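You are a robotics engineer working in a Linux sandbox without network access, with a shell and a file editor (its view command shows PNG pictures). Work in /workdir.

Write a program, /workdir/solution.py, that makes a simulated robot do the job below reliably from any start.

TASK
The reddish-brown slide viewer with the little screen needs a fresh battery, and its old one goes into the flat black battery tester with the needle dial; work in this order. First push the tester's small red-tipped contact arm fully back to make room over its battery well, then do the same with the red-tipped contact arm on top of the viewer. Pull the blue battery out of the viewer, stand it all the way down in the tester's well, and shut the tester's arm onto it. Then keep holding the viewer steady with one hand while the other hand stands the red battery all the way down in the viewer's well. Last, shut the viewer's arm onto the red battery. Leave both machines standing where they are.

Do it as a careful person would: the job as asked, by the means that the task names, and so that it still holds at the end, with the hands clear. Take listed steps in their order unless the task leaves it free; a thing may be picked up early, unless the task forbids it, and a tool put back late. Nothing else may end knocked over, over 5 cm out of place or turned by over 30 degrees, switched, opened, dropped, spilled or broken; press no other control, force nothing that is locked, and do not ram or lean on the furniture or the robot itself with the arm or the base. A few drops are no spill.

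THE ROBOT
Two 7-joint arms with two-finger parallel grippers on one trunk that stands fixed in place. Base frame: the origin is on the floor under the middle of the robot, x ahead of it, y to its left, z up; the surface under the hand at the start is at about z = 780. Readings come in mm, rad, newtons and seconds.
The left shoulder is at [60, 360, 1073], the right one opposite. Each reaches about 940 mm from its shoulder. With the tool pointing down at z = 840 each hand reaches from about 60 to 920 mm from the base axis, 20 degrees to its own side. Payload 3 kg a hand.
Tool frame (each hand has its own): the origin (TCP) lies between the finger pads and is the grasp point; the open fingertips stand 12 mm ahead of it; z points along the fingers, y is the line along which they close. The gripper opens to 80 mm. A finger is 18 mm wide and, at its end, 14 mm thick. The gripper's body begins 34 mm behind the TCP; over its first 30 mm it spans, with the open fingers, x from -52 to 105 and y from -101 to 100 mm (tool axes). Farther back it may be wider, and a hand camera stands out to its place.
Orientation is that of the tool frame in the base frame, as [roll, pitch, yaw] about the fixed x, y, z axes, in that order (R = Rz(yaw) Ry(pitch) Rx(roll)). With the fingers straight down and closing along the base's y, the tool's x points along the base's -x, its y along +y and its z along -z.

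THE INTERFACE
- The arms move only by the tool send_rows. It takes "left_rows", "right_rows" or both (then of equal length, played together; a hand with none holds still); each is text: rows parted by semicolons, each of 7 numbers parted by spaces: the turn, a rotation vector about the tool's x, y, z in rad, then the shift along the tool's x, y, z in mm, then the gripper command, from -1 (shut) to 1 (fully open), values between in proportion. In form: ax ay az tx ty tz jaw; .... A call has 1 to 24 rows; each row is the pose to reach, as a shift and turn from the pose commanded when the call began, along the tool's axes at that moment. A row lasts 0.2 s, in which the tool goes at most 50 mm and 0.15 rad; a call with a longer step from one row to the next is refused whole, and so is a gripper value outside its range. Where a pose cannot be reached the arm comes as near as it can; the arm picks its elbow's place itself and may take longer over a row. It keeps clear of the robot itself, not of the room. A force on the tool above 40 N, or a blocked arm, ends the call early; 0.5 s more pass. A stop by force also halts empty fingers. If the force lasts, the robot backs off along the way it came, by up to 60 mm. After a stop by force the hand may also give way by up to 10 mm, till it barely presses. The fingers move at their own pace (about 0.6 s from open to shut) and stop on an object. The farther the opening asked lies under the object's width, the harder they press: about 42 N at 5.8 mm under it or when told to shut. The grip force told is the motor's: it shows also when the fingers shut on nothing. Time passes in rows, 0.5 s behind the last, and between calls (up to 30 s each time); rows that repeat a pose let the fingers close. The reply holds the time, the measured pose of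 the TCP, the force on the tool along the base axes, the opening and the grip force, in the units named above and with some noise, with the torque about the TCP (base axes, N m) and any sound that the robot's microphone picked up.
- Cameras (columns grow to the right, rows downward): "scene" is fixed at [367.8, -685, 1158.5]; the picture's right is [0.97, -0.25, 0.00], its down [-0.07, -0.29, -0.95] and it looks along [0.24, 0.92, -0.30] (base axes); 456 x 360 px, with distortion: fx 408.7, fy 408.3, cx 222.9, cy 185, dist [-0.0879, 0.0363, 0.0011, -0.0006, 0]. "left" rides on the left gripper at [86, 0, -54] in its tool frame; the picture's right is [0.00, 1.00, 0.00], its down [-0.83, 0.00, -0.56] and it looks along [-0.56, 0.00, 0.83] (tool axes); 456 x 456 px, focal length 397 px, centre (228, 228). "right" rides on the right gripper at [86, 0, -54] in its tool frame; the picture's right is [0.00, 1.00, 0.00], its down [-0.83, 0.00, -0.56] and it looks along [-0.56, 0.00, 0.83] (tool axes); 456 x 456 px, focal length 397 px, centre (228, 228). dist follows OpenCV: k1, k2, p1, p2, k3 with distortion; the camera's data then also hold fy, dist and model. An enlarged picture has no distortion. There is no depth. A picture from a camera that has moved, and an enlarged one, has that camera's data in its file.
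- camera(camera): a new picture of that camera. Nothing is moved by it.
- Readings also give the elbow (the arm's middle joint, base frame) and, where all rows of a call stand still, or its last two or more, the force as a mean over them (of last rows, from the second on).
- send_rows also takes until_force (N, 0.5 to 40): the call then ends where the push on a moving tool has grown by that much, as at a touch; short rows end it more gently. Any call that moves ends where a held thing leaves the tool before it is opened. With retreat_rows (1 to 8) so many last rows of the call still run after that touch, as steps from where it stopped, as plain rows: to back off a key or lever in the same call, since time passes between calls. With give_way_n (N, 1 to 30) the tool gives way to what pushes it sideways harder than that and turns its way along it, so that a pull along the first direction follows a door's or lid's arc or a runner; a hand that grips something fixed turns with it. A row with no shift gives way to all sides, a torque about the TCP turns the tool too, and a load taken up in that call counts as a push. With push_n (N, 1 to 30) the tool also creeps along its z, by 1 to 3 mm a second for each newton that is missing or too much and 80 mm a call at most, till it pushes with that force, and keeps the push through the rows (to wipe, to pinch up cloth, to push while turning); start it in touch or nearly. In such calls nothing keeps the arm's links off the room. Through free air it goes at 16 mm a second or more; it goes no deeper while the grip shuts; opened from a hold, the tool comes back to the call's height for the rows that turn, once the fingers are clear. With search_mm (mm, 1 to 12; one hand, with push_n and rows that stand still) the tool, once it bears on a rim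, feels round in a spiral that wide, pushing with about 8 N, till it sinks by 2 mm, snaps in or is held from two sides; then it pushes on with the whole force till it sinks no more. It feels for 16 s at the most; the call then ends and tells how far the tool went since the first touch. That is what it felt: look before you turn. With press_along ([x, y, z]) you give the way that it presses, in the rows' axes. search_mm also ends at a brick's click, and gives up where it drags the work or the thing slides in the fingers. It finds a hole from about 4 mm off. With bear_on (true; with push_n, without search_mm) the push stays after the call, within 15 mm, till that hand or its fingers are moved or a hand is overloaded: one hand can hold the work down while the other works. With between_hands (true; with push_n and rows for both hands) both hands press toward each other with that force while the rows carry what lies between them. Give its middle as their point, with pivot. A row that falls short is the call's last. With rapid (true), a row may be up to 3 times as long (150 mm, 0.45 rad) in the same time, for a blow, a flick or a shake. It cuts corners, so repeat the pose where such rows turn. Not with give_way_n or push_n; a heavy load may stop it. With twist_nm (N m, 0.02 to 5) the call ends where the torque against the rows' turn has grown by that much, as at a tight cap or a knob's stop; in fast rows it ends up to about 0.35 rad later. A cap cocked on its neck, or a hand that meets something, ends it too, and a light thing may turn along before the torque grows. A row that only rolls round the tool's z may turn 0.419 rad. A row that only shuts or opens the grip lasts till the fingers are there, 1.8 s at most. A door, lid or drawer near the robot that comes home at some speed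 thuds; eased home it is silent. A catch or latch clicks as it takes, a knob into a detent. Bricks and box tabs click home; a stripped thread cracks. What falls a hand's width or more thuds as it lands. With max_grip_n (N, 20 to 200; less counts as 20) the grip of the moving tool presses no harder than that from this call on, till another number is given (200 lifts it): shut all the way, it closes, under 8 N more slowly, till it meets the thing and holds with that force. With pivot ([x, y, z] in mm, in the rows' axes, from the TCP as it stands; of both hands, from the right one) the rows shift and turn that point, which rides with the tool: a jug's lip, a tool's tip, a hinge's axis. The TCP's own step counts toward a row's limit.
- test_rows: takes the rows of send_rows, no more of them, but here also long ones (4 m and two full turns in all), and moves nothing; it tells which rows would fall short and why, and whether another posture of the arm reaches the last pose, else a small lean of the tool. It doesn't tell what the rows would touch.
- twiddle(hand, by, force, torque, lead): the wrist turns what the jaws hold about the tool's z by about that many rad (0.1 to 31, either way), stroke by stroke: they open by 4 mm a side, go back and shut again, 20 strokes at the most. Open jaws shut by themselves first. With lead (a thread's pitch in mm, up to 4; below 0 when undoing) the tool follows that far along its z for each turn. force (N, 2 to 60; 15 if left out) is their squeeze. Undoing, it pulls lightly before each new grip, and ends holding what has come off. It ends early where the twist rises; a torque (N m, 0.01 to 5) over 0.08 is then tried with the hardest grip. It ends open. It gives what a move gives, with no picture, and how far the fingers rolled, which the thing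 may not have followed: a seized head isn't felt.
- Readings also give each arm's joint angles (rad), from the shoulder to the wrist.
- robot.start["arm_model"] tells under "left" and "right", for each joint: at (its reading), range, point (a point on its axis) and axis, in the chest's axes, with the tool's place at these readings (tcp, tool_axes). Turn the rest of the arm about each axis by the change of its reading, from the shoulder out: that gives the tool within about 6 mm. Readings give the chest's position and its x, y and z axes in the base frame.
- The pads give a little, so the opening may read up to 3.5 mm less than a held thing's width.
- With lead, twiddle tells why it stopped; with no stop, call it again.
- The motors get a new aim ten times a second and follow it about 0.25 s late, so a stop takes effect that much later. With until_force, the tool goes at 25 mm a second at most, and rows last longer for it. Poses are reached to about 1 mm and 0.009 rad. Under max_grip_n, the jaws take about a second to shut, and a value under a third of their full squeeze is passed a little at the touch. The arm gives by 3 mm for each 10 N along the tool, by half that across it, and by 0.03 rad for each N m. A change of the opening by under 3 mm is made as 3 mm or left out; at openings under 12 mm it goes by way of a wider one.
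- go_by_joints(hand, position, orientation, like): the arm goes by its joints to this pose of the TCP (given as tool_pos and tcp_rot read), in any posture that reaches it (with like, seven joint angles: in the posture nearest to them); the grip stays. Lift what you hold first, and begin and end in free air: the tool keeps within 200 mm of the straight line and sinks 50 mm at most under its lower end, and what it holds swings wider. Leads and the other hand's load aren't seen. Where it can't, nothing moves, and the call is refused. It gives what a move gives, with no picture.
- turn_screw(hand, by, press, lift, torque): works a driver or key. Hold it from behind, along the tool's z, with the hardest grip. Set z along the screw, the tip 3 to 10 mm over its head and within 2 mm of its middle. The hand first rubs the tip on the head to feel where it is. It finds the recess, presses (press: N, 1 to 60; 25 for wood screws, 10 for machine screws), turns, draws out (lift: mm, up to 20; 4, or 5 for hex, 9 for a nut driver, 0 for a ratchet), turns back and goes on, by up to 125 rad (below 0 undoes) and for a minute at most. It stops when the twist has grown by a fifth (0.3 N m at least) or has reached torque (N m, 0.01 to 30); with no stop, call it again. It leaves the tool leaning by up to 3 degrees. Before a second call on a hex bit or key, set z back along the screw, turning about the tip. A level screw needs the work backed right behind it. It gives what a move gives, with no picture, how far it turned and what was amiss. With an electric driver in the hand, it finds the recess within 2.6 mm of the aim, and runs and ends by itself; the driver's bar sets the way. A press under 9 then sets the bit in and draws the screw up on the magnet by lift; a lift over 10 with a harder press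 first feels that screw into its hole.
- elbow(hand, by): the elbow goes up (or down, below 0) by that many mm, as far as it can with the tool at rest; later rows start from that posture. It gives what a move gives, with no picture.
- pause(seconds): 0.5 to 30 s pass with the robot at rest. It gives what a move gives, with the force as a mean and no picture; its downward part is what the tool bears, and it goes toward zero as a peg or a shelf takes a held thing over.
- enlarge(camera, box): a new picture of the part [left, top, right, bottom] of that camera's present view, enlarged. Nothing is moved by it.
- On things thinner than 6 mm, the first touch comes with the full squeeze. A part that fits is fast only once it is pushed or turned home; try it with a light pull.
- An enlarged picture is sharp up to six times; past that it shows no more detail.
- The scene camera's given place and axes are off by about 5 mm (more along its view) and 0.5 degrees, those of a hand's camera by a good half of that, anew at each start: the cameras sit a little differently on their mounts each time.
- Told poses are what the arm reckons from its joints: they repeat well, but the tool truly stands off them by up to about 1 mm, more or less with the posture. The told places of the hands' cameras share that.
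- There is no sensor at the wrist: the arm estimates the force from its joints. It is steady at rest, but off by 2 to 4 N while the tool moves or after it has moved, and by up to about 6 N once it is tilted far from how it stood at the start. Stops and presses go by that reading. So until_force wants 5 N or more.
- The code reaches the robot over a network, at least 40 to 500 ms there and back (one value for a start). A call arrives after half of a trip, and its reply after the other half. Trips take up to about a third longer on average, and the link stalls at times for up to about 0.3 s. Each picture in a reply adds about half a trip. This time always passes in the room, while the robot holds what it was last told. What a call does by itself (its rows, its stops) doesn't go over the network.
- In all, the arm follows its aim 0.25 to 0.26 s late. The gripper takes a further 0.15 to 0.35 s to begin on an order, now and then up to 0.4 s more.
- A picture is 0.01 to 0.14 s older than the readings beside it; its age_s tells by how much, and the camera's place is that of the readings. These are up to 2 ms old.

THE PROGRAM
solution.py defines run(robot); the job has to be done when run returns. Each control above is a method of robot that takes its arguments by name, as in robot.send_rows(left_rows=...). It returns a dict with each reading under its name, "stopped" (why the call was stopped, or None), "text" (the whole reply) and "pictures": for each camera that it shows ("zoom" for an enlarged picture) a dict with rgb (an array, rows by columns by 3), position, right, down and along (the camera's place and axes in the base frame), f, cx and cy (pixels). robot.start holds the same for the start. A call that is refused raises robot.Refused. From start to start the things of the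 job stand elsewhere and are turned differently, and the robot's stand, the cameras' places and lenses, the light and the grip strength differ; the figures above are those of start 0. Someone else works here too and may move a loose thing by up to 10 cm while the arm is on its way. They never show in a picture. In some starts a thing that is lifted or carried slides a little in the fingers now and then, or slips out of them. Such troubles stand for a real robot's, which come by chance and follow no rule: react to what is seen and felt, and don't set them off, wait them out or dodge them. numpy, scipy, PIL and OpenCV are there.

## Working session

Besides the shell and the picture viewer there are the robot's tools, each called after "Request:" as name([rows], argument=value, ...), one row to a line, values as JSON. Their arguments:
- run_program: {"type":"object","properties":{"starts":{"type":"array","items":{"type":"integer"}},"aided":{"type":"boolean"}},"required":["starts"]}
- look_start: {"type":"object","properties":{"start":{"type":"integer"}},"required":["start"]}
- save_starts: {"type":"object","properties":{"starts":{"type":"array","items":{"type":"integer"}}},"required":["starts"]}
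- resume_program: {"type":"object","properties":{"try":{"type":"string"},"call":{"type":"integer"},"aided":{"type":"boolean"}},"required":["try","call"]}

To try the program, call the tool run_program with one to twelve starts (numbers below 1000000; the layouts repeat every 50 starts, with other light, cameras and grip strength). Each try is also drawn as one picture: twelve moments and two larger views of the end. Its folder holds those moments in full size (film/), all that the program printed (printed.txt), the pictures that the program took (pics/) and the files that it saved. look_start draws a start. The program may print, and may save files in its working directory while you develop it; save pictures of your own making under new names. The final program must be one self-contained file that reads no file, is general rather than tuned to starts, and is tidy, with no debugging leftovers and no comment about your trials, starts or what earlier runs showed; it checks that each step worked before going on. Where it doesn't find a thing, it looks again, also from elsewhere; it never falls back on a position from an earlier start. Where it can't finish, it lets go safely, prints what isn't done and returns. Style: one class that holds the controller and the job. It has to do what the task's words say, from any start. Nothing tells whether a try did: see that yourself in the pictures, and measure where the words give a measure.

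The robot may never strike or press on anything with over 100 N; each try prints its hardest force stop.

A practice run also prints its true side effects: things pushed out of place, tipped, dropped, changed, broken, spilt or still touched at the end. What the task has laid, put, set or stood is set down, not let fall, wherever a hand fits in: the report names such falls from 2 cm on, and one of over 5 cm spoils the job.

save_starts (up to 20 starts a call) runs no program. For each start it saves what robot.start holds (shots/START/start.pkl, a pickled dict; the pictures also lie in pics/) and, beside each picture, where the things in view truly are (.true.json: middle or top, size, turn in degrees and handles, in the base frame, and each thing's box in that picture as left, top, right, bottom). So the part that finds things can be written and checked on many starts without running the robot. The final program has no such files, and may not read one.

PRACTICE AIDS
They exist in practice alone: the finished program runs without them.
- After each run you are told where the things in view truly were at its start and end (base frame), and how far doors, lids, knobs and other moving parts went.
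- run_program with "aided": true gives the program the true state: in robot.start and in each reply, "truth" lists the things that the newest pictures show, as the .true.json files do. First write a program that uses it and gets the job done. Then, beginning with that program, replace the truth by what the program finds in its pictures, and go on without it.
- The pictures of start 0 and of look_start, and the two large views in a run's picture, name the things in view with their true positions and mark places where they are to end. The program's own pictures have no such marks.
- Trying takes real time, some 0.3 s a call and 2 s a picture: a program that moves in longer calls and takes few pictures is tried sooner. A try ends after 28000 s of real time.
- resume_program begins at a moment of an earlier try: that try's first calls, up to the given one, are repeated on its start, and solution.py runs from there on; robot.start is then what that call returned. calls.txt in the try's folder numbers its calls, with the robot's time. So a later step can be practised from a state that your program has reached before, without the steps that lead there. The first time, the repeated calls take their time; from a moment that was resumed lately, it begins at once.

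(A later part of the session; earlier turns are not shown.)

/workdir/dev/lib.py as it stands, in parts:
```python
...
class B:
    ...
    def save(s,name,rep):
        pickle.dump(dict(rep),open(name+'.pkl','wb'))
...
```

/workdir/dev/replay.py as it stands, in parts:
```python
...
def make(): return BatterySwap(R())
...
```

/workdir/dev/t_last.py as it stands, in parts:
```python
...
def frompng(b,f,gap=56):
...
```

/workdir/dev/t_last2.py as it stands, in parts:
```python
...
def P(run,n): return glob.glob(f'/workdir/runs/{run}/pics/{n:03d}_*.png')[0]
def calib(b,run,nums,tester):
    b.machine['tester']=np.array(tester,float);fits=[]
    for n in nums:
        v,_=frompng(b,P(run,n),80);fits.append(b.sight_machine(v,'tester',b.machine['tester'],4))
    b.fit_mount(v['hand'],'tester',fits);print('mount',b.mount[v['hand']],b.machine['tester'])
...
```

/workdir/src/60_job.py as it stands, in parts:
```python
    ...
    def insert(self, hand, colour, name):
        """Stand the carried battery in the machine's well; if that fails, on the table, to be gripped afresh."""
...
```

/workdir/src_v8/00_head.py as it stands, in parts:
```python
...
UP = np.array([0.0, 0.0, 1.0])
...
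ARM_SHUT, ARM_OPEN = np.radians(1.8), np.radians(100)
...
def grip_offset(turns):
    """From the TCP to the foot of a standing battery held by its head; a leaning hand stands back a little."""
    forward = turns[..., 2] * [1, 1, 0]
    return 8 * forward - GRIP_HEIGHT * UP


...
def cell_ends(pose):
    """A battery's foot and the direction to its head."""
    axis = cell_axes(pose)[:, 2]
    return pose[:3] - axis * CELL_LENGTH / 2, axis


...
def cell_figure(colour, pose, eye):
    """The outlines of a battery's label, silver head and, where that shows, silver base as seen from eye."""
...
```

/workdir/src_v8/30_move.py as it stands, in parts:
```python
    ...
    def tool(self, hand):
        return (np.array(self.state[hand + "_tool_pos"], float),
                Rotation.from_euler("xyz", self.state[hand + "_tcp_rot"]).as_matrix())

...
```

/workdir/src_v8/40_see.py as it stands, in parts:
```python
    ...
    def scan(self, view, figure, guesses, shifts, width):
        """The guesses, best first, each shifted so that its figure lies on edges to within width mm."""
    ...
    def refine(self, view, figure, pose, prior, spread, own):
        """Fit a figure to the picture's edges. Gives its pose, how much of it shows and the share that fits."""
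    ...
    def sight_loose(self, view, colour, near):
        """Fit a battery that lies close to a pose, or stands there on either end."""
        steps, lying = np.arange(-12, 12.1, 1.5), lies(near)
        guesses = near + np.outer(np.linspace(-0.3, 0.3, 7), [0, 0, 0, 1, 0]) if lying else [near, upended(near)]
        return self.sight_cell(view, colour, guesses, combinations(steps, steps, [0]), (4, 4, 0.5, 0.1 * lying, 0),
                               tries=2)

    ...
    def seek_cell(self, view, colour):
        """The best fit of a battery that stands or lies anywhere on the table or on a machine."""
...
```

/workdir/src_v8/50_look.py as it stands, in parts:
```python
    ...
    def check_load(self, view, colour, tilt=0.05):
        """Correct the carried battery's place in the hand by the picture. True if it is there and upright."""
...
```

View /tmp/a.png

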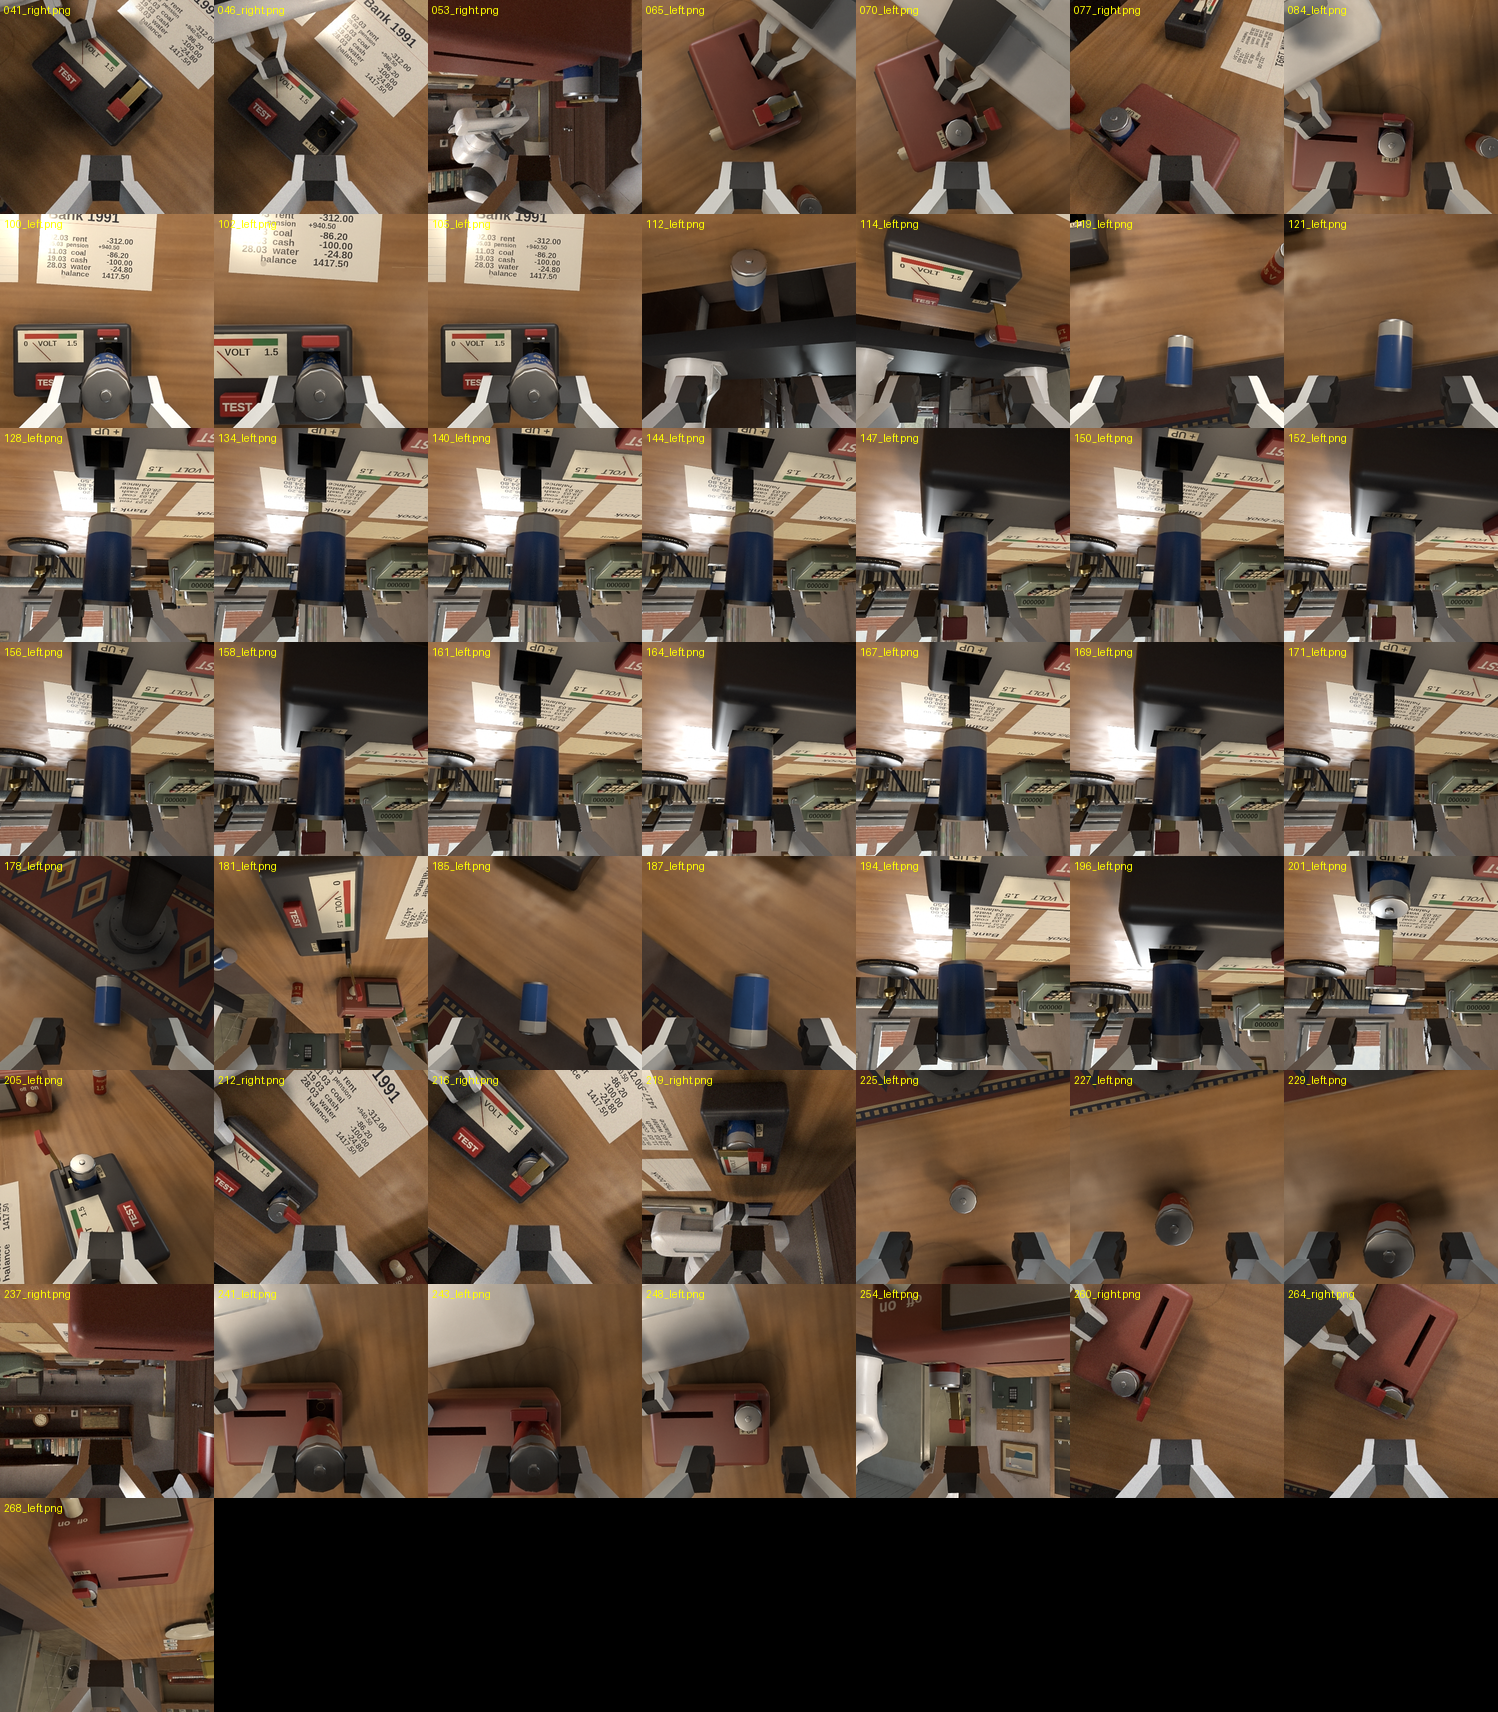

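View /tmp/b.png

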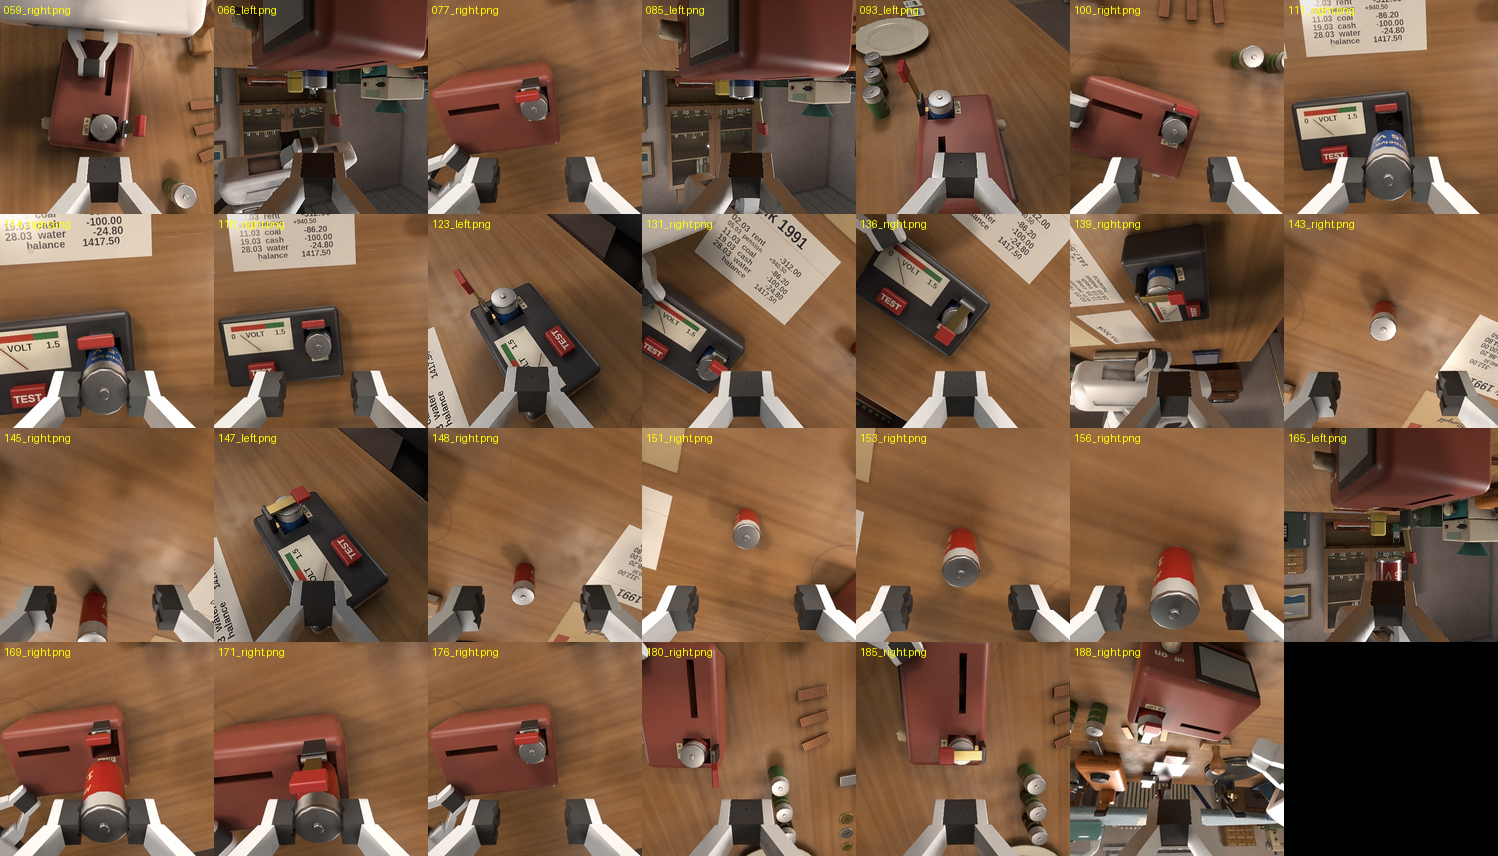

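View /tmp/c.png

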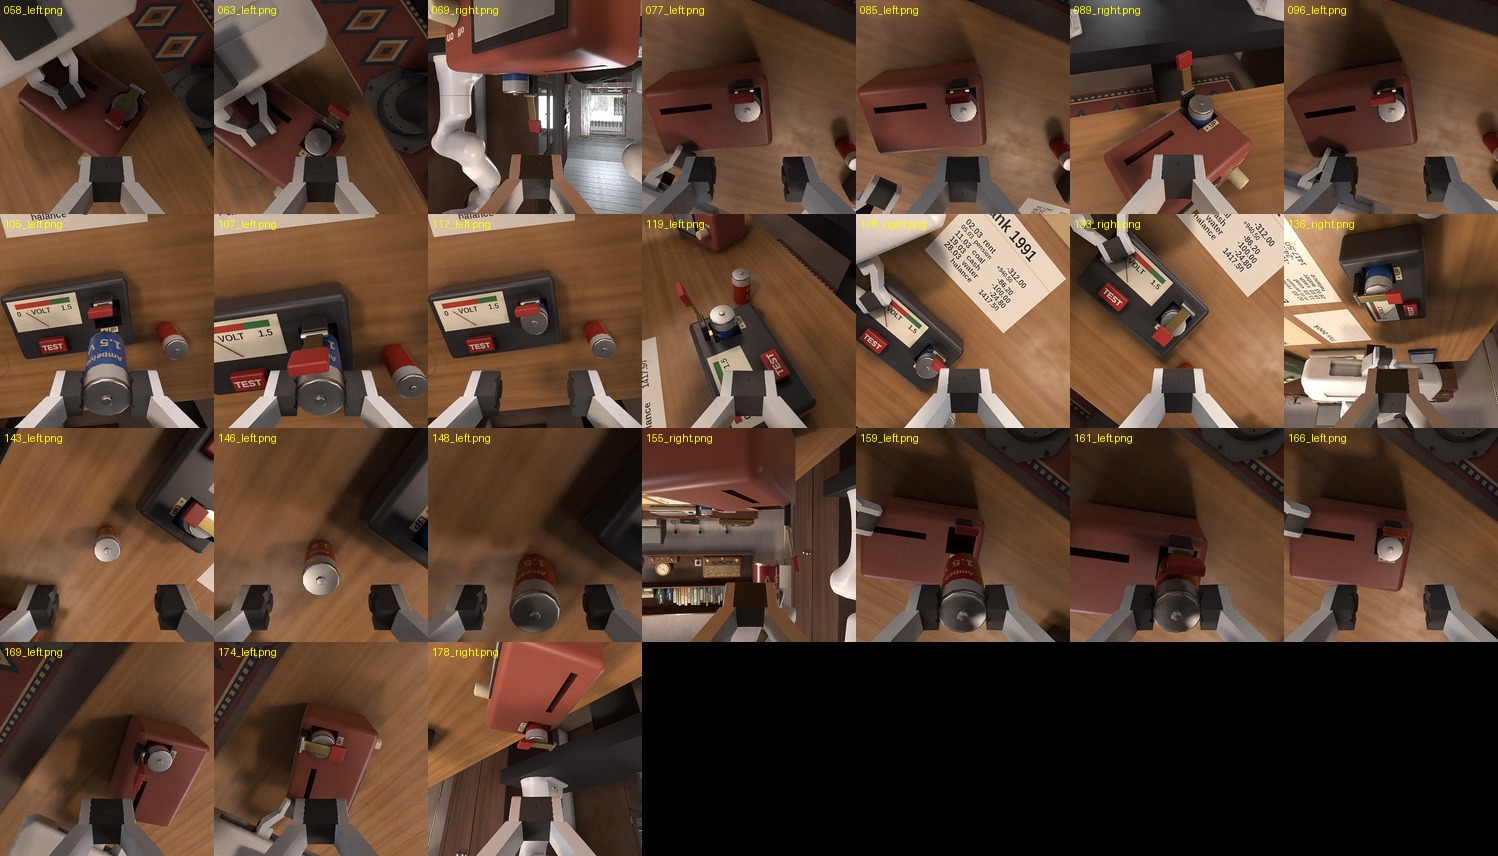

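```bash
cd /workdir; ls dev; echo; cat dev/aid.py; echo ------; cat dev/t_last.py; echo ------; cat dev/t_last2.py; echo -----; sed -n 76,112p runs/038_start517/calls.txt; cat runs/038_start517/pics/100_left.json
```

```text
aid.py
creep.py
dbg1.py
evalplan.py
ex1.py
ex2.py
ex3.py
ex4.py
ex5.py
ex6.py
fake.py
holdtrace.py
ik0.py
kin.py
layouts.py
lib.py
meas.py
mkresume.py
mock.py
mock_carry.py
mock_dbg.py
mounts.pkl
plan0.py
rel.py
replay.py
sheet.py
sheet2.py
showpk.py
solution_028.py
solution_032.py
solution_037.py
summ.py
t_all.py
t_arm.py
t_cal.py
t_cal2.py
t_cells.py
t_dim.py
t_dim2.py
t_fig.py
t_fig2.py
t_flip.py
t_inwell.py
t_last.py
t_last2.py
t_load.py
t_load2.py
t_low.py
t_mach.py
t_mach_show.py
t_margin.py
t_marks.py
t_marks2.py
t_recal.py
t_red.py
t_rel.py
t_seek.py
t_seek2.py
t_show.py
t_start.py
t_start2.py
t_well.py
topple.py



import pickle, time, sys, traceback
T0=time.time();LOG=open('log.txt','w');DEPTH=[0];N=[0];TRUTH=[[]];B_=BatterySwap
def fmt(v):
        if 'rgb' in v: return '#%d'%v['n']
        if 'share' in v: return 'fit(%.0f %.2f %s%s)'%(v['shown'],v['share'],fmt(v.get('pose',0)),' tell %.1f'%v['telling'] if 'telling' in v else '')
        if 'cost' in v: return 'way(%s c%.0f lean%.2f%s)'%(v['hand'],v['cost'],np.arccos(-v['turn'][2,2]),' g%s'%fmt(v['grip']) if 'grip' in v else '')
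        return '{'+', '.join('%s:%s'%(k,fmt(x)) for k,x in v.items())+'}'
    if isinstance(v,np.ndarray): return '['+' '.join(('%.1f' if abs(x)>7 else '%.3f')%x for x in v.ravel()[:9])+']'
    if isinstance(v,(tuple,list)): return '('+', '.join(map(fmt,v[:4]))+')'
    if callable(v): return '_'
    if isinstance(v,(float,np.floating)): return '%.2f'%v
    return str(v)
def log(self,*a): print('%5.0f %4d %3d'%(self.state['time_s'],time.time()-T0,CALLS[0]),' '*DEPTH[0],*a,file=LOG,flush=True)
CALLS=[0]
def wrap_(name,enter=False,extra=None):
    f=getattr(B_,name)
    def g(self,*a,**k):
        if enter: log(self,'>',name,*map(fmt,a))
        DEPTH[0]+=1
        try: r=f(self,*a,**k)
        finally: DEPTH[0]-=1
        if not enter or r is not None or extra: log(self,'<' if enter else '=',name,*map(fmt,a),'->',fmt(r),extra(self,r,*a) if extra else '')
        return r
    setattr(B_,name,g)
def t_machine(self,r,view,name,*a):
    w=[t for t in view['truth'] if t['name'].startswith(name) and t['name'].endswith(' well')]
    if not w or 'pose' not in r: return ''
    e=r['pose'][:2]-w[0]['top'][:2];return 'ERR %.1f %.1f %.1f yaw %.1f'%(*e,r['pose'][2]-780,(np.degrees(r['pose'][3])-w[0]['yaw']+180)%360-180)
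def t_arm(self,r,view,name):
    return ' '.join('deg %.1f TRUE %.1f'%(np.degrees(r['pose'][3]),t['now']) for t in view['truth'] if t['name']==name+' contact arm')
def t_cell(self,r,view,*a):
    B=[t for t in view['truth'] if t['name']=='battery']
    if not B or 'pose' not in r: return ''
    t=min(B,key=lambda t:np.linalg.norm(t['centre']-r['pose'][:3]));return 'ERR %.1f %.1f %.1f tilt %.1f TRUE %d'%(*(r['pose'][:3]-t['centre']),np.degrees(r['pose'][4]),t['tilt'])
for n in 'swing pull pick set_down lower insert find_machines find_cell calibrate hold stand_clear'.split(): wrap_(n,True)
for n in 'pair_up face overlook'.split(): wrap_(n)
wrap_('fit_mount',extra=lambda self,r,hand,name,f:fmt(self.mount[hand])+fmt(self.machine[name]))
wrap_('grasp',extra=lambda self,r,hand,*a:'w %.1f'%self.state[hand+'_gripper_width'])
wrap_('release',extra=lambda self,r,hand,*a:'')
wrap_('seek_machine',extra=t_machine);wrap_('sight_arm',extra=t_arm)
for n in 'sight_loose sight_load sight_in_well seek_cell'.split(): wrap_(n,extra=t_cell)
_sm=B_.sight_machine
def _sm2(self,view,name,*a):
    r=_sm(self,view,name,*a)
    if sys._getframe(1).f_code.co_name!='seek_machine': log(self,'= sight_machine',fmt(view),name,fmt(r),t_machine(self,r,view,name))
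    return r
B_.sight_machine=_sm2
_settle=B_.settle_aim
def _s2(self,hand,reply,place,turn):
    had=self.carrier();ok=_settle(self,hand,reply,place,turn);CALLS[0]+=1
    if reply['stopped']: log(self,'STOP',sys._getframe(2).f_code.co_name,reply['stopped'][:110],'short',fmt(place-self.tool(hand)[0]),'F',reply[hand+'_wrist_force'])
    elif not ok: log(self,'SHORT',sys._getframe(2).f_code.co_name,fmt(place-self.tool(hand)[0]),'F',reply[hand+'_wrist_force'])
    if had and not self.carrier(): log(self,'LOST',had)
    return ok
B_.settle_aim=_s2
_view=B_.view
def _v2(self,hand):
    cam=self.robot.camera;got=[]
    class P:
        def camera(s,**k): got.append(cam(**k));return got[0]
    real,self.robot=self.robot,P()
    try: v=_view(self,hand)
    finally: self.robot=real
    T=got[0].get('truth') or [];T=T['things'] if isinstance(T,dict) else T
    N[0]+=1;CALLS[0]+=1;tag=sys._getframe(1).f_code.co_name;v.update(n=N[0],truth=T)
    pickle.dump(dict(pic=got[0]['pictures'][hand],truth=T,state={k:x for k,x in self.state.items() if k not in('pictures','truth','text')},hand=hand,tag=tag,
        me={k:getattr(self,k) for k in 'mount machine angle loaded loose carried'.split()}),open('%02d_%s_%s.pkl'%(N[0],hand,tag),'wb'))
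    return v
B_.view=_v2
_hop=B_.hop
def _h2(self,hand,goal,pose=None):
    real=self.robot
    if type(real).__name__=='P': return _hop(self,hand,goal,pose)
    class P:
        proxy=1;Refused=real.Refused
        def go_by_joints(s,**k):
            try: return real.go_by_joints(**k)
            except real.Refused as e:
                log(self,'REFUSED',hand,str(e)[:300],'from',fmt(self.joints(hand)),'to',fmt(np.array(k['like'])),'gaps',fmt(self.gaps(hand,np.linspace(self.joints(hand),k['like'],30)).min(0)));raise
    self.robot=P()
    try: return _hop(self,hand,goal,pose)
    finally: self.robot=real
B_.hop=_h2
_route=B_.route
def _r2(self,hand,goal):
    r=_route(self,hand,goal)
    if r is None: log(self,'NOROUTE',hand,fmt(self.gaps(hand,np.array([self.joints(hand),goal]))))
    return r
B_.route=_r2
------
import sys,json,glob
sys.path.insert(0,'/workdir/dev')
from replay import *
from PIL import Image
def frompng(b,f,gap=56):
    j=json.load(open(f[:-4]+'.json'));hand=f[:-4].split('_')[-1]
    pic=dict(j,rgb=np.array(Image.open(f).convert('RGB')))
    C=np.stack([j[k] for k in('right','down','along')],1)
    s,c=np.sin(CAMERA_TILT),np.cos(CAMERA_TILT)
    L=np.array([[0,1,0],[-c,0,-s],[-s,0,c]]).T
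    turn=Rotation.from_matrix(C@L.T).as_matrix();tcp=np.array(j['position'])-turn@CAMERA_PLACE
    q,ok=b.reach(hand,tcp[None],turn[None])
    st=dict(START);st[hand+'_tool_pos']=tcp;st[hand+'_tcp_rot']=Rotation.from_matrix(turn).as_euler('xyz');st[hand+'_joint angles']=q[0];st[hand+'_gripper_width']=gap
    st[OTHER[hand]+'_joint angles']=b.rest[OTHER[hand]]
    b.state=st;b.robot.camera=lambda camera:dict(pictures={camera:pic})
    return b.view(hand),tcp
if __name__=='__main__':
    np.set_printoptions(precision=2,suppress=True)
    for run,col,pose,groups in (('033_start302','blue',[632,-15,793,-1.45,np.pi/2],[(94,96,99),(112,115,117),(181,183,185)]),
                       ('033_start305','red',[487,-114,805,0,0],[(126,128,131),(135,138,140),(144,147,149)])):
        for g in groups:
            b=make();p=np.array(pose,float)
            for n in g:
                v,tcp=frompng(b,glob.glob(f'/workdir/runs/{run}/pics/{n:03d}_*.png')[0])
                fit=b.sight_loose(v,col,p);p=fit['pose'] if trusted(fit,20,.4) else p
                print(run,n,tcp,'shown %.0f share %.2f'%(fit['shown'],fit['share']),fit['pose'])
------
import sys
sys.path.insert(0,'/workdir/dev')
from t_last import *
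np.set_printoptions(precision=3,suppress=True)
def P(run,n): return glob.glob(f'/workdir/runs/{run}/pics/{n:03d}_*.png')[0]
def calib(b,run,nums,tester):
    b.machine['tester']=np.array(tester,float);fits=[]
    for n in nums:
        v,_=frompng(b,P(run,n),80);fits.append(b.sight_machine(v,'tester',b.machine['tester'],4))
    b.fit_mount(v['hand'],'tester',fits);print('mount',b.mount[v['hand']],b.machine['tester'])
def nums(run,hand,k):
    return [int(f.split('/')[-1][:3]) for f in sorted(glob.glob(f'/workdir/runs/{run}/pics/*_{hand}.png'))]
if __name__=='__main__':
    ims=[]
    for run,col,pose,cal,tester,viewer,groups in (
        ('033_start302','blue',[632,-15,793,-1.45,np.pi/2],(23,26,28),[585,90,780,-np.pi/2],[654,-360,780,np.radians(-116)],[(94,96,99),(112,115,117),(181,183,185)]),
        ('033_start305','red',[487,-114,805,0,0],[int(a) for a in sys.argv[1:4]],[585,140,780,-np.pi/2],[633,-284,780,np.radians(152)],[(126,128,131),(135,138,140),(144,147,149)])):
        b=make();calib(b,run,cal,tester);b.machine['viewer']=np.array(viewer)
        for g in groups:
            p=np.array(pose,float)
            for n in g:
                v,tcp=frompng(b,P(run,n));b.loose[col]=p
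                fit=b.sight_loose(v,col,p);p=fit['pose'] if trusted(fit,20,.4) else p
                print(run,n,tcp,'shown %.0f share %.2f'%(fit['shown'],fit['share']),fit['pose'])
            if 'mask' in fit: ims.append(draw(b,v,cell_figure(col,fit['pose'],b.eye(v)[0]),fit['mask'],fit['trust'],1))
    sheet('/tmp/s.png',ims,3)
-----
76 158.4 s go_by_joints
77 159.8 s go_by_joints
78 160.1 s camera
79 164.0 s send_rows
80 164.3 s camera
81 166.8 s send_rows
82 167.1 s camera
83 169.2 s go_by_joints
84 172.0 s go_by_joints
85 176.3 s send_rows
86 177.7 s send_rows
87 179.7 s send_rows
88 179.9 s camera
89 182.4 s go_by_joints
90 182.8 s camera
91 184.7 s send_rows
92 188.9 s go_by_joints
93 190.2 s go_by_joints
94 190.5 s camera
95 193.8 s send_rows
96 194.1 s camera
97 196.6 s send_rows
98 198.7 s send_rows
99 200.9 s send_rows
100 208.2 s go_by_joints
101 209.6 s go_by_joints
102 209.9 s camera
103 214.1 s send_rows
104 215.9 s send_rows
105 217.8 s go_by_joints
106 219.8 s go_by_joints
107 220.1 s camera
108 224.4 s send_rows
109 226.4 s send_rows
110 227.9 s go_by_joints
111 229.3 s go_by_joints
112 229.7 s camera
{"position": [676.7, 192.7, 1018.6], "right": [0.0401, -0.9992, -0.0032], "down": [-0.9992, -0.0401, -0.0002], "along": [0.0001, 0.0032, -1.0], "f": 396.9, "cx": 228.0, "cy": 228.0, "age_s": 0.054}
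```

```bash
cd /workdir; python3 -c "
from PIL import Image
fs=['100_left','102_left','105_left','119_left','128_left','178_left']
im=Image.new('RGB',(3*456,2*456))
for i,f in enumerate(fs): im.paste(Image.open(f'runs/038_start517/pics/{f}.png'),(i%3*456,i//3*456))
im.save('/tmp/a.png')"
```

```text
(no output)
```

View /tmp/a.png

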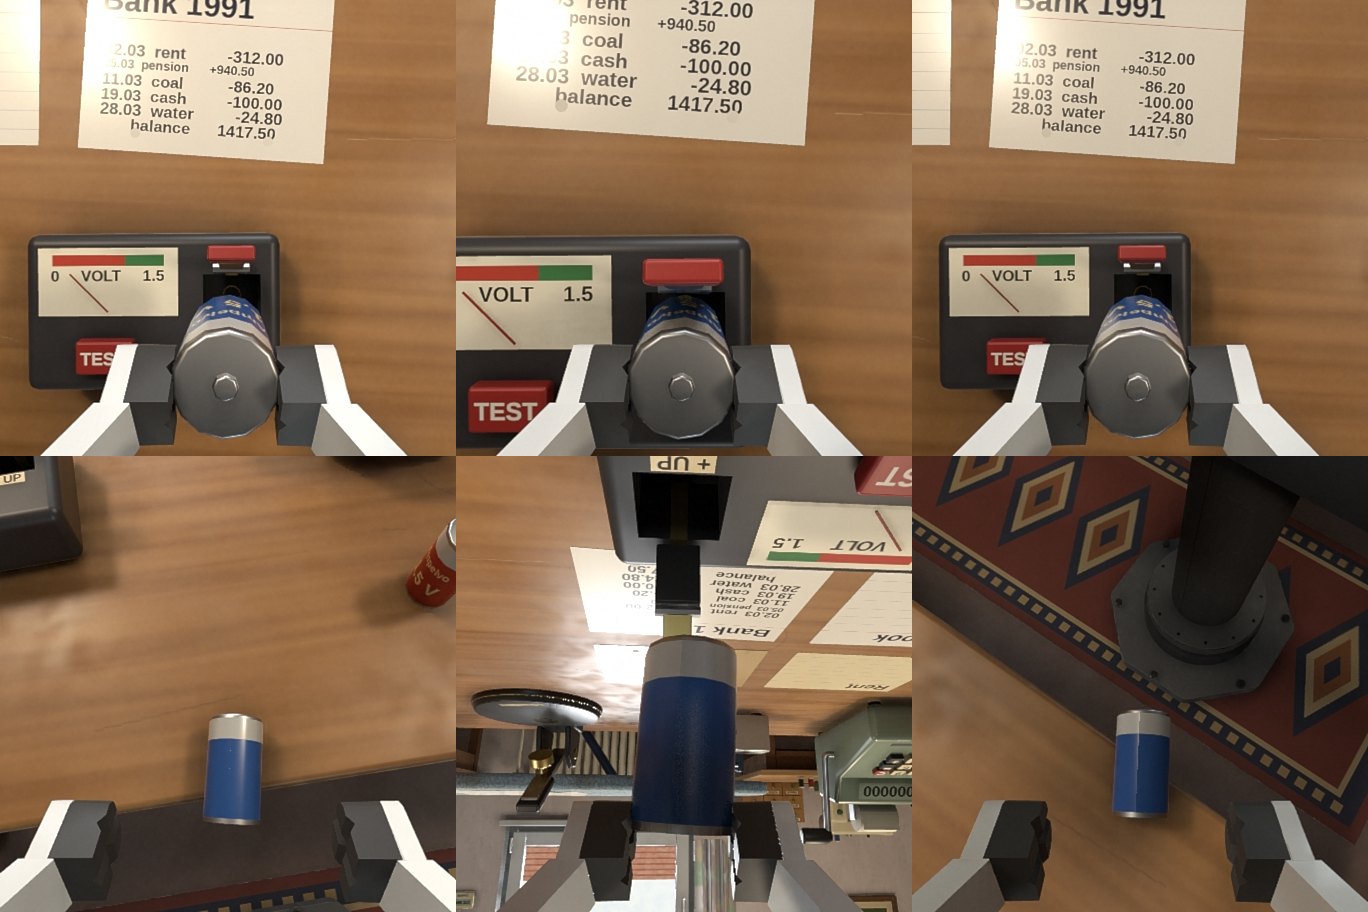

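```bash
cd /workdir; cat dev/replay.py; echo ----; cat dev/t_load2.py; echo ----; cat dev/t_flip.py; ls runs/038_start517/pics/*.png | head -20 | xargs -n1 basename | tr '\n' ' '; echo; ls runs/*/*.pkl | wc -l;  ls runs/*/*_lower.pkl | wc -l; du -sh runs
```

```text
import sys,pickle,glob,re,numpy as np,cv2,time
sys.path.insert(0,'/workdir')
import solution as S
from solution import *
START=pickle.load(open('/workdir/shots/0/start.pkl','rb'))
class R:
    start=START
    class Refused(Exception): pass
def make(): return BatterySwap(R())
def truth_pose(T,name):
    w=[t for t in T if t['name'].endswith('well') and name in t['name']]
    return np.array([*w[0]['top'][:2],780,np.radians(w[0]['yaw'])]) if w else None
def load(b,f):
    d=pickle.load(open(f,'rb'));b.state=dict(START,**d['state']);T=d['truth']
    for name in('viewer','tester'):
        p=truth_pose(T,name)
        if p is not None:
            b.machine[name]=p
            b.loaded[name]=any(t['name']=='battery' and np.hypot(*(t['centre'][:2]-p[:2]))<5 and t['centre'][2]<780+FLOOR[name]+28 for t in T)
        for t in T:
            if t['name']==name+' contact arm': b.angle[name]=np.radians(t['now'])
    b.robot.camera=lambda camera:dict(pictures={camera:d['pic']})
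    return d,b.view(d['hand'])
def draw(b,view,lines,mask=None,good=None,s=2):
    im=cv2.resize(view['rgb'].astype('u1'),None,fx=s,fy=s,interpolation=cv2.INTER_CUBIC)
    if mask is not None: lines=lines[mask]
    P=(b.pixels(view,lines[:,:2].mean(1))+.5)*s-.5
    for i,p in enumerate(P): cv2.circle(im,(int(round(p[0]*16)),int(round(p[1]*16))),20,(0,255,0) if good is None or good[i]>.3 else (255,0,255),-1,cv2.LINE_AA,4)
    return im
def sheet(f,ims,cols):
    ims=list(ims)
    while len(ims)%cols: ims.append(ims[0]*0)
    cv2.imwrite(f,np.vstack([np.hstack(ims[i:i+cols]) for i in range(0,len(ims),cols)])[...,::-1])
def wrap(a): return (a+np.pi)%(2*np.pi)-np.pi
def load2(b,f):
    d=pickle.load(open(f,'rb'));b.state=dict(START,**d['state'])
    for k,v in d['me'].items(): setattr(b,k,v)
    b.robot.camera=lambda camera:dict(pictures={camera:d['pic']})
    return d,b.view(d['hand'])
def crop(b,view,figs,centre,half=70,s=4):
    c=np.rint(b.pixels(view,centre[None])[0]).astype(int);M=np.array([[s,0,-(c[0]-half-.5)*s-.5],[0,s,-(c[1]-half-.5)*s-.5]],float)
    im=cv2.warpAffine((255*(view['rgb']/255)**.6).astype('u1'),M,(2*half*s,2*half*s),flags=cv2.INTER_CUBIC)
    for lines,col in figs:
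        for p in b.pixels(view,lines[:,:2].mean(1))@M[:,:2].T+M[:,2]: cv2.circle(im,(int(round(p[0]*16)),int(round(p[1]*16))),22,col,-1,cv2.LINE_AA,4)
    return im
----
from replay import *
M=pickle.load(open('mounts.pkl','rb'))
for run in sorted(glob.glob('/workdir/runs/011_*'))[int(sys.argv[1])::2]:
    for f in sorted(glob.glob(run+'/*.pkl')):
        b=make();b.mount=M[run];d,v=load(b,f);hand=d['hand'];n=int(f.split('/')[-1][:2]);col='red' if n>22 else 'blue'
        if not(d['carried'] and d['state'][hand+'_gripper_width']>20 and d['tag'] in('lifted','before','rim')): continue
        b.carried[hand]=d['carried'];tcp,T=b.tool(hand);B=min([t for t in d['truth'] if t['name']=='battery'],key=lambda t:np.linalg.norm(t['centre']-tcp))
        t=time.time();fit=b.sight_load(v,col);t=time.time()-t;ah=np.cross(T[:,1],UP);A=np.array([ah,T[:,1],UP]);e=fit['pose'][:3]-B['centre']
        foot=cell_ends(fit['pose'])[0]-tcp-T@d['carried'][0]
        print(f[23:-4].ljust(30),'%.0f %.2f'%(fit['shown'],fit['share']),'err %5.1f %5.1f %5.1f'%tuple(A@e),'tilt %5.1f (%d)'%(np.degrees(fit['pose'][4]),B['tilt']),'foot-nom %5.1f %5.1f %5.1f'%tuple(A@foot),'%.1fs'%t)
----
from replay import *
import json
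from PIL import Image
b=make();d,v=load2(b,'/workdir/runs/029_start40/35_right_lower.pkl');tc,tu=b.tool('right');M=tu.T@v['axes'];C=(v['place']-tc)@tu
base=pickle.load(open('/workdir/runs/029_start40/31_right_pick.pkl','rb'))
def fake(n,width):
    j=json.load(open(f'/workdir/runs/028_start40/pics/{n}_right.json'));j['rgb']=np.array(Image.open(f'/workdir/runs/028_start40/pics/{n}_right.png').convert('RGB'))
    A=Rotation.from_matrix(np.stack([j[k] for k in('right','down','along')],1)).as_matrix();turn=A@M.T;tcp=np.array(j['position'])-turn@C
    b.state=dict(START,**base['state']);q,_=b.reach('right',tcp[None],turn[None])
    b.state.update({'right_tool_pos':tcp,'right_tcp_rot':Rotation.from_matrix(turn).as_euler('xyz'),'right_joint angles':q[0],'right_gripper_width':width,'left_joint angles':b.rest['left']})
    b.robot.camera=lambda camera:dict(pictures={camera:j});return b.view('right')
F=lambda f:'shown %3.0f share %.2f %s'%(f['shown'],f['share'],np.round(f.get('pose',0),2))
b.carried={h:None for h in HANDS};b.loose={}
for n,w in((138,0),(140,0),(154,56),(240,56),(238,56),(328,47)):
    t=time.time();f=b.seek_cell(fake(n,w),'red');print('seek',n,F(f),'%.1fs'%(time.time()-t))
    if n==140: P=f['pose']
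for n in(144,146,148,159,161,163,171,173,242,244,247):
    v=fake(n,56);s=np.arange(-12,12.1,1.5);S_=combinations(s,s,[0])
    print('loose',n,*[F(b.sight_cell(v,'red',[np.r_[P[:4],t]],S_,(4,4,.5,0,0))) for t in(0,np.pi)],sep=' | ')
for n in(257,261,270,282,302,324):
    v=fake(n,25);tcp,turn=b.tool('right');b.carried['right']=(grip_offset(turn)@turn,UP@turn);f=b.sight_load(v,'red')
    print('load',n,F(f),'foot off',np.round(cell_ends(f['pose'])[0]-tcp,1),'tcp',tcp.round(1),'lean %.2f'%np.arccos(-turn[2,2]))
000_left.png 000_right.png 000_scene.png 001_left.png 002_right.png 005_right.png 006_left.png 007_right.png 011_left.png 014_left.png 016_left.png 021_right.png 024_right.png 027_right.png 029_right.png 033_left.png 041_right.png 046_right.png 053_right.png 065_left.png 
3755
351
4.7G	runs
```

```bash
cd /workdir/dev; export OMP_NUM_THREADS=1; cat > t_517.py <<'EOF'
import sys
sys.path.insert(0,'/workdir/dev')
from t_last2 import *
run='038_start517'
b=make();calib(b,run,(11,14,16),[635,190,780,-np.pi/2]);b.machine['viewer']=np.array([660,-54,780,np.radians(171)]);b.angle={'tester':ARM_OPEN,'viewer':ARM_OPEN};b.loaded['viewer']=None
_sc=b.sight_cell
def sc(view,colour,guesses,shifts,spread,owner=None,tries=1):
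    eye=b.eye(view)[0];fig=lambda p:cell_figure(colour,p,eye)
    own=lambda w,p:p=='cell' and w in(colour,owner)
    fits=[b.refine(view,fig,p,p,spread,own) for p in b.scan(view,fig,guesses,shifts,1.2)[:tries]]
    for f in fits: print('      shown %.0f share %.2f'%(f['shown'],f['share']),f['pose'])
    print('     --')
    return max(fits,key=lambda f:f['share'])
b.sight_cell=sc
first=True
for n in (100,102,105):
    v,tcp=frompng(b,P(run,n),24)
    turn=b.tool('left')[1]
    if first: b.carried['left']=(grip_offset(turn)@turn,UP@turn);first=False
    v,tcp=frompng(b,P(run,n),24)
    print(n,tcp,'upright',b.check_load(v,'blue'),b.carried['left'])
b.carried['left']=None
for n in (119,121):
    v,tcp=frompng(b,P(run,n),56);turn=b.tool('left')[1]
    f=b.seek_cell.__func__(make_ if 0 else b,v,'blue') if 0 else None
EOF
python3 t_517.py
```

```text
mount [ 0.233  0.215  0.706  0.004 -0.001 -0.001] [635.04  191.281 780.     -1.569]
      shown 64 share 0.41 [641.104 192.051 905.192  -3.101  -0.   ]
     --
      shown 82 share 0.40 [643.263 191.867 906.596  -3.101   3.106]
      shown 27 share 0.44 [640.977 191.443 894.103  -3.101  -0.236]
      shown 59 share 0.36 [641.17  192.011 904.897  -3.101   0.011]
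      shown 47 share 0.38 [628.72  191.849 898.711  -3.101  -0.504]
      shown 34 share 0.08 [641.928 191.039 897.062  -3.101  -0.28 ]
      shown 58 share 0.37 [641.152 191.998 904.789  -3.101   0.013]
      shown 64 share 0.40 [641.06  192.059 905.026  -3.101   0.001]
      shown 26 share 0.59 [631.105 191.492 905.113  -3.101  -0.458]
     --
100 [636.066 191.367 925.546] upright True (array([-21.901,   0.124,  40.136]), array([ 0.563, -0.003, -0.826]))
      shown 52 share 0.56 [641.764 191.505 851.121  -3.102  -0.001]
     --
      shown 12 share 0.24 [643.027 191.38  838.324  -3.102  -0.212]
      shown 28 share 0.08 [641.547 192.014 838.366  -3.102  -0.303]
      shown 46 share 0.77 [642.216 191.284 850.183  -3.102   0.055]
      shown 47 share 0.74 [642.836 191.225 835.771  -3.102   3.128]
      shown 47 share 0.76 [642.211 191.281 850.351  -3.102   0.05 ]
      shown 44 share 0.76 [642.308 191.269 850.139  -3.102   0.062]
      shown 52 share 0.71 [642.208 191.275 850.28   -3.102   0.052]
      shown 44 share 0.76 [642.312 191.271 850.054  -3.102   0.065]
     --
102 [636.61  190.797 871.17 ] upright False (array([-20.075,  -0.104,  41.92 ]), array([ 0.517, -0.003, -0.856]))
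      shown 60 share 0.35 [640.417 191.282 901.712  -3.101   0.055]
     --
      shown 27 share 0.44 [641.603 191.017 896.997  -3.101  -0.234]
      shown 80 share 0.45 [644.836 191.284 910.647  -3.101   3.061]
      shown 60 share 0.45 [641.272 191.364 904.341  -3.101   0.017]
      shown 34 share 0.09 [641.076 190.988 893.678  -3.101  -0.292]
      shown 58 share 0.47 [641.225 191.348 904.148  -3.101   0.019]
      shown 63 share 0.37 [641.215 191.479 904.465  -3.101   0.01 ]
      shown 25 share 0.61 [631.007 190.871 904.269  -3.101  -0.46 ]
      shown 30 share 0.28 [644.989 189.24  895.126  -3.101  -0.227]
     --
105 [636.115 190.776 925.068] upright False (array([-20.075,  -0.104,  41.92 ]), array([ 0.517, -0.003, -0.856]))
```

```bash
cd /workdir/dev; export OMP_NUM_THREADS=1; cat > t_517b.py <<'EOF'
import sys
sys.path.insert(0,'/workdir/dev')
from t_last2 import *
run='038_start517'
b=make();calib(b,run,(11,14,16),[635,190,780,-np.pi/2]);b.machine['viewer']=np.array([660,-54,780,np.radians(171)]);b.angle={'tester':ARM_OPEN,'viewer':ARM_OPEN};b.loaded['viewer']=None
F=lambda f:'shown %3.0f share %.2f %s'%(f['shown'],f['share'],np.round(f.get('pose',0),2))
v,tcp=frompng(b,P(run,119),56)
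for px in ((0,362),(455,296)):
    e,A=b.eye(v);r=A@np.r_[(np.array(px)-v['middle'])/v['f'],1];print('edge',e+r*(780-e[2])/r[2])
f=b.seek_cell(v,'blue');print('seek',F(f));true=f['pose']
wrong=true+[0,0,0,np.pi,0]
p=wrong
for n in (119,121):
    v,tcp=frompng(b,P(run,n),56);b.loose['blue']=p
    f=b.sight_loose(v,'blue',p);p=f['pose'];print(n,'wrong',F(f),'| right',F(b.sight_loose(v,'blue',true)))
b.loose={}
turn=b.tool('left')[1]
foot,axis=cell_ends(p);tcp=foot+43*axis+4*UP
sq=np.array([1,0,1])*(axis@turn);sq/=np.linalg.norm(sq)
b.carried['left']=((p[:3]-tcp)@turn*[1,0,1]-sq*25,sq)
def sc(view,colour,guesses,shifts,spread,owner=None,tries=1):
    eye=b.eye(view)[0];fig=lambda p:cell_figure(colour,p,eye)
    own=lambda w,p:p=='cell' and w in(colour,owner)
    fits=[b.refine(view,fig,p,p,spread,own) for p in b.scan(view,fig,guesses,shifts,1.2)[:tries]]
    for f in fits: print('      shown %.0f share %.2f'%(f['shown'],f['share']),f['pose'])
    print('     --')
    return max(fits,key=lambda f:f['share'])
b.sight_cell=sc
for n in (128,144,147,171):
    v,tcp=frompng(b,P(run,n),24)
    print(n,tcp,'upright',b.check_load(v,'blue'),b.carried['left'])
EOF
python3 t_517b.py; cd ..; for r in $(ls runs | cut -c1-3 | uniq); do echo -n "$r:$(ls runs/${r}_*/*_lower.pkl 2>/dev/null | wc -l)/$(ls runs/${r}_*/*_pick.pkl 2>/dev/null| wc -l) "; done
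```

```text
mount [ 0.233  0.215  0.706  0.004 -0.001 -0.001] [635.04  191.281 780.     -1.569]
edge [457.526 210.49  780.   ]
edge [453.795 -16.48  780.   ]
seek shown  63 share 0.83 [463.55  95.47 791.73   6.07   1.57]
119 wrong shown  63 share 0.69 [450.99  98.19 791.55   9.21   1.57] | right shown  63 share 0.85 [463.56  95.47 791.63   6.07   1.57]
121 wrong shown  65 share 0.69 [450.53  98.52 791.75   9.21   1.57] | right shown  66 share 0.81 [463.08  95.79 791.89   6.07   1.57]
      shown 54 share 0.41 [641.517 191.808 903.359   0.104   0.003]
     --
      shown 55 share 0.42 [641.662 192.024 902.846   0.104   0.072]
      shown 54 share 0.42 [641.61  192.004 902.924   0.104   0.062]
      shown 55 share 0.39 [640.774 191.846 903.408   0.104   0.018]
      shown 55 share 0.41 [641.739 192.032 902.769   0.104   0.082]
      shown 55 share 0.37 [640.824 191.852 903.391   0.104   0.022]
      shown 56 share 0.42 [640.745 191.861 903.441   0.104   0.012]
      shown 59 share 0.37 [636.629 191.618 905.315   0.104  -0.123]
      shown 59 share 0.39 [638.12  191.684 904.704   0.104  -0.079]
     --
128 [636.102 190.55  922.354] upright True (array([23.64 ,  0.   , 36.104]), array([-0.623, -0.   , -0.782]))
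      shown 54 share 0.44 [642.466 191.797 903.731   0.243   0.003]
     --
      shown 54 share 0.48 [642.851 192.007 903.27    0.243   0.067]
      shown 54 share 0.39 [641.553 191.524 904.046   0.243   0.003]
      shown 54 share 0.42 [641.46  191.5   904.066   0.243   0.007]
      shown 54 share 0.50 [642.808 191.996 903.321   0.243   0.06 ]
      shown 55 share 0.47 [642.86  192.011 903.227   0.243   0.073]
      shown 54 share 0.47 [641.959 191.697 903.875   0.243   0.   ]
      shown 55 share 0.47 [642.882 192.005 903.199   0.243   0.076]
      shown 56 share 0.46 [641.856 191.672 903.934   0.243  -0.008]
     --
144 [637.078 189.725 922.686] upright True (array([23.64 ,  0.   , 36.104]), array([-0.623, -0.   , -0.782]))
      shown 55 share 0.40 [641.245 190.609 850.578   0.243   0.003]
     --
      shown 56 share 0.38 [639.708 189.816 851.107   0.243  -0.007]
      shown 54 share 0.42 [641.72  190.535 850.066   0.243   0.066]
      shown 54 share 0.43 [640.802 190.514 850.66    0.243   0.003]
      shown 54 share 0.41 [641.877 190.648 849.877   0.243   0.089]
      shown 54 share 0.40 [641.667 190.53  850.138   0.243   0.058]
      shown 54 share 0.40 [640.164 189.993 850.907   0.243  -0.002]
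      shown 55 share 0.42 [640.241 190.17  850.903   0.243  -0.01 ]
      shown 54 share 0.39 [641.913 190.676 849.705   0.243   0.11 ]
     --
147 [635.874 188.43  869.508] upright True (array([23.64 ,  0.   , 36.104]), array([-0.623, -0.   , -0.782]))
      shown 54 share 0.53 [637.724 192.144 903.766   0.243   0.003]
     --
      shown 54 share 0.52 [638.207 192.201 903.366   0.243   0.046]
      shown 54 share 0.52 [638.213 192.224 903.331   0.243   0.05 ]
      shown 54 share 0.52 [638.138 192.166 903.421   0.243   0.039]
      shown 54 share 0.54 [638.531 192.355 903.142   0.243   0.073]
      shown 54 share 0.54 [638.529 192.356 903.166   0.243   0.069]
      shown 54 share 0.55 [638.572 192.365 903.113   0.243   0.076]
      shown 55 share 0.55 [637.533 192.113 903.721   0.243   0.019]
      shown 54 share 0.55 [638.58  192.364 903.087   0.243   0.08 ]
     --
171 [633.181 190.411 922.189] upright True (array([23.217,  0.56 , 37.001]), array([-0.623,  0.001, -0.782]))
003:0/0 004:0/0 005:0/0 006:0/0 007:0/0 008:0/0 009:0/0 010:0/0 011:0/0 012:0/0 013:16/12 014:92/60 015:0/0 016:0/0 017:0/0 018:0/0 019:2/0 020:0/0 021:0/0 022:49/41 023:0/0 024:49/47 025:0/0 026:0/0 027:50/45 028:0/0 029:4/3 030:2/7 031:54/39 032:0/0 033:0/0 034:0/0 035:0/0 036:33/93 037:0/0 038:0/0 
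```

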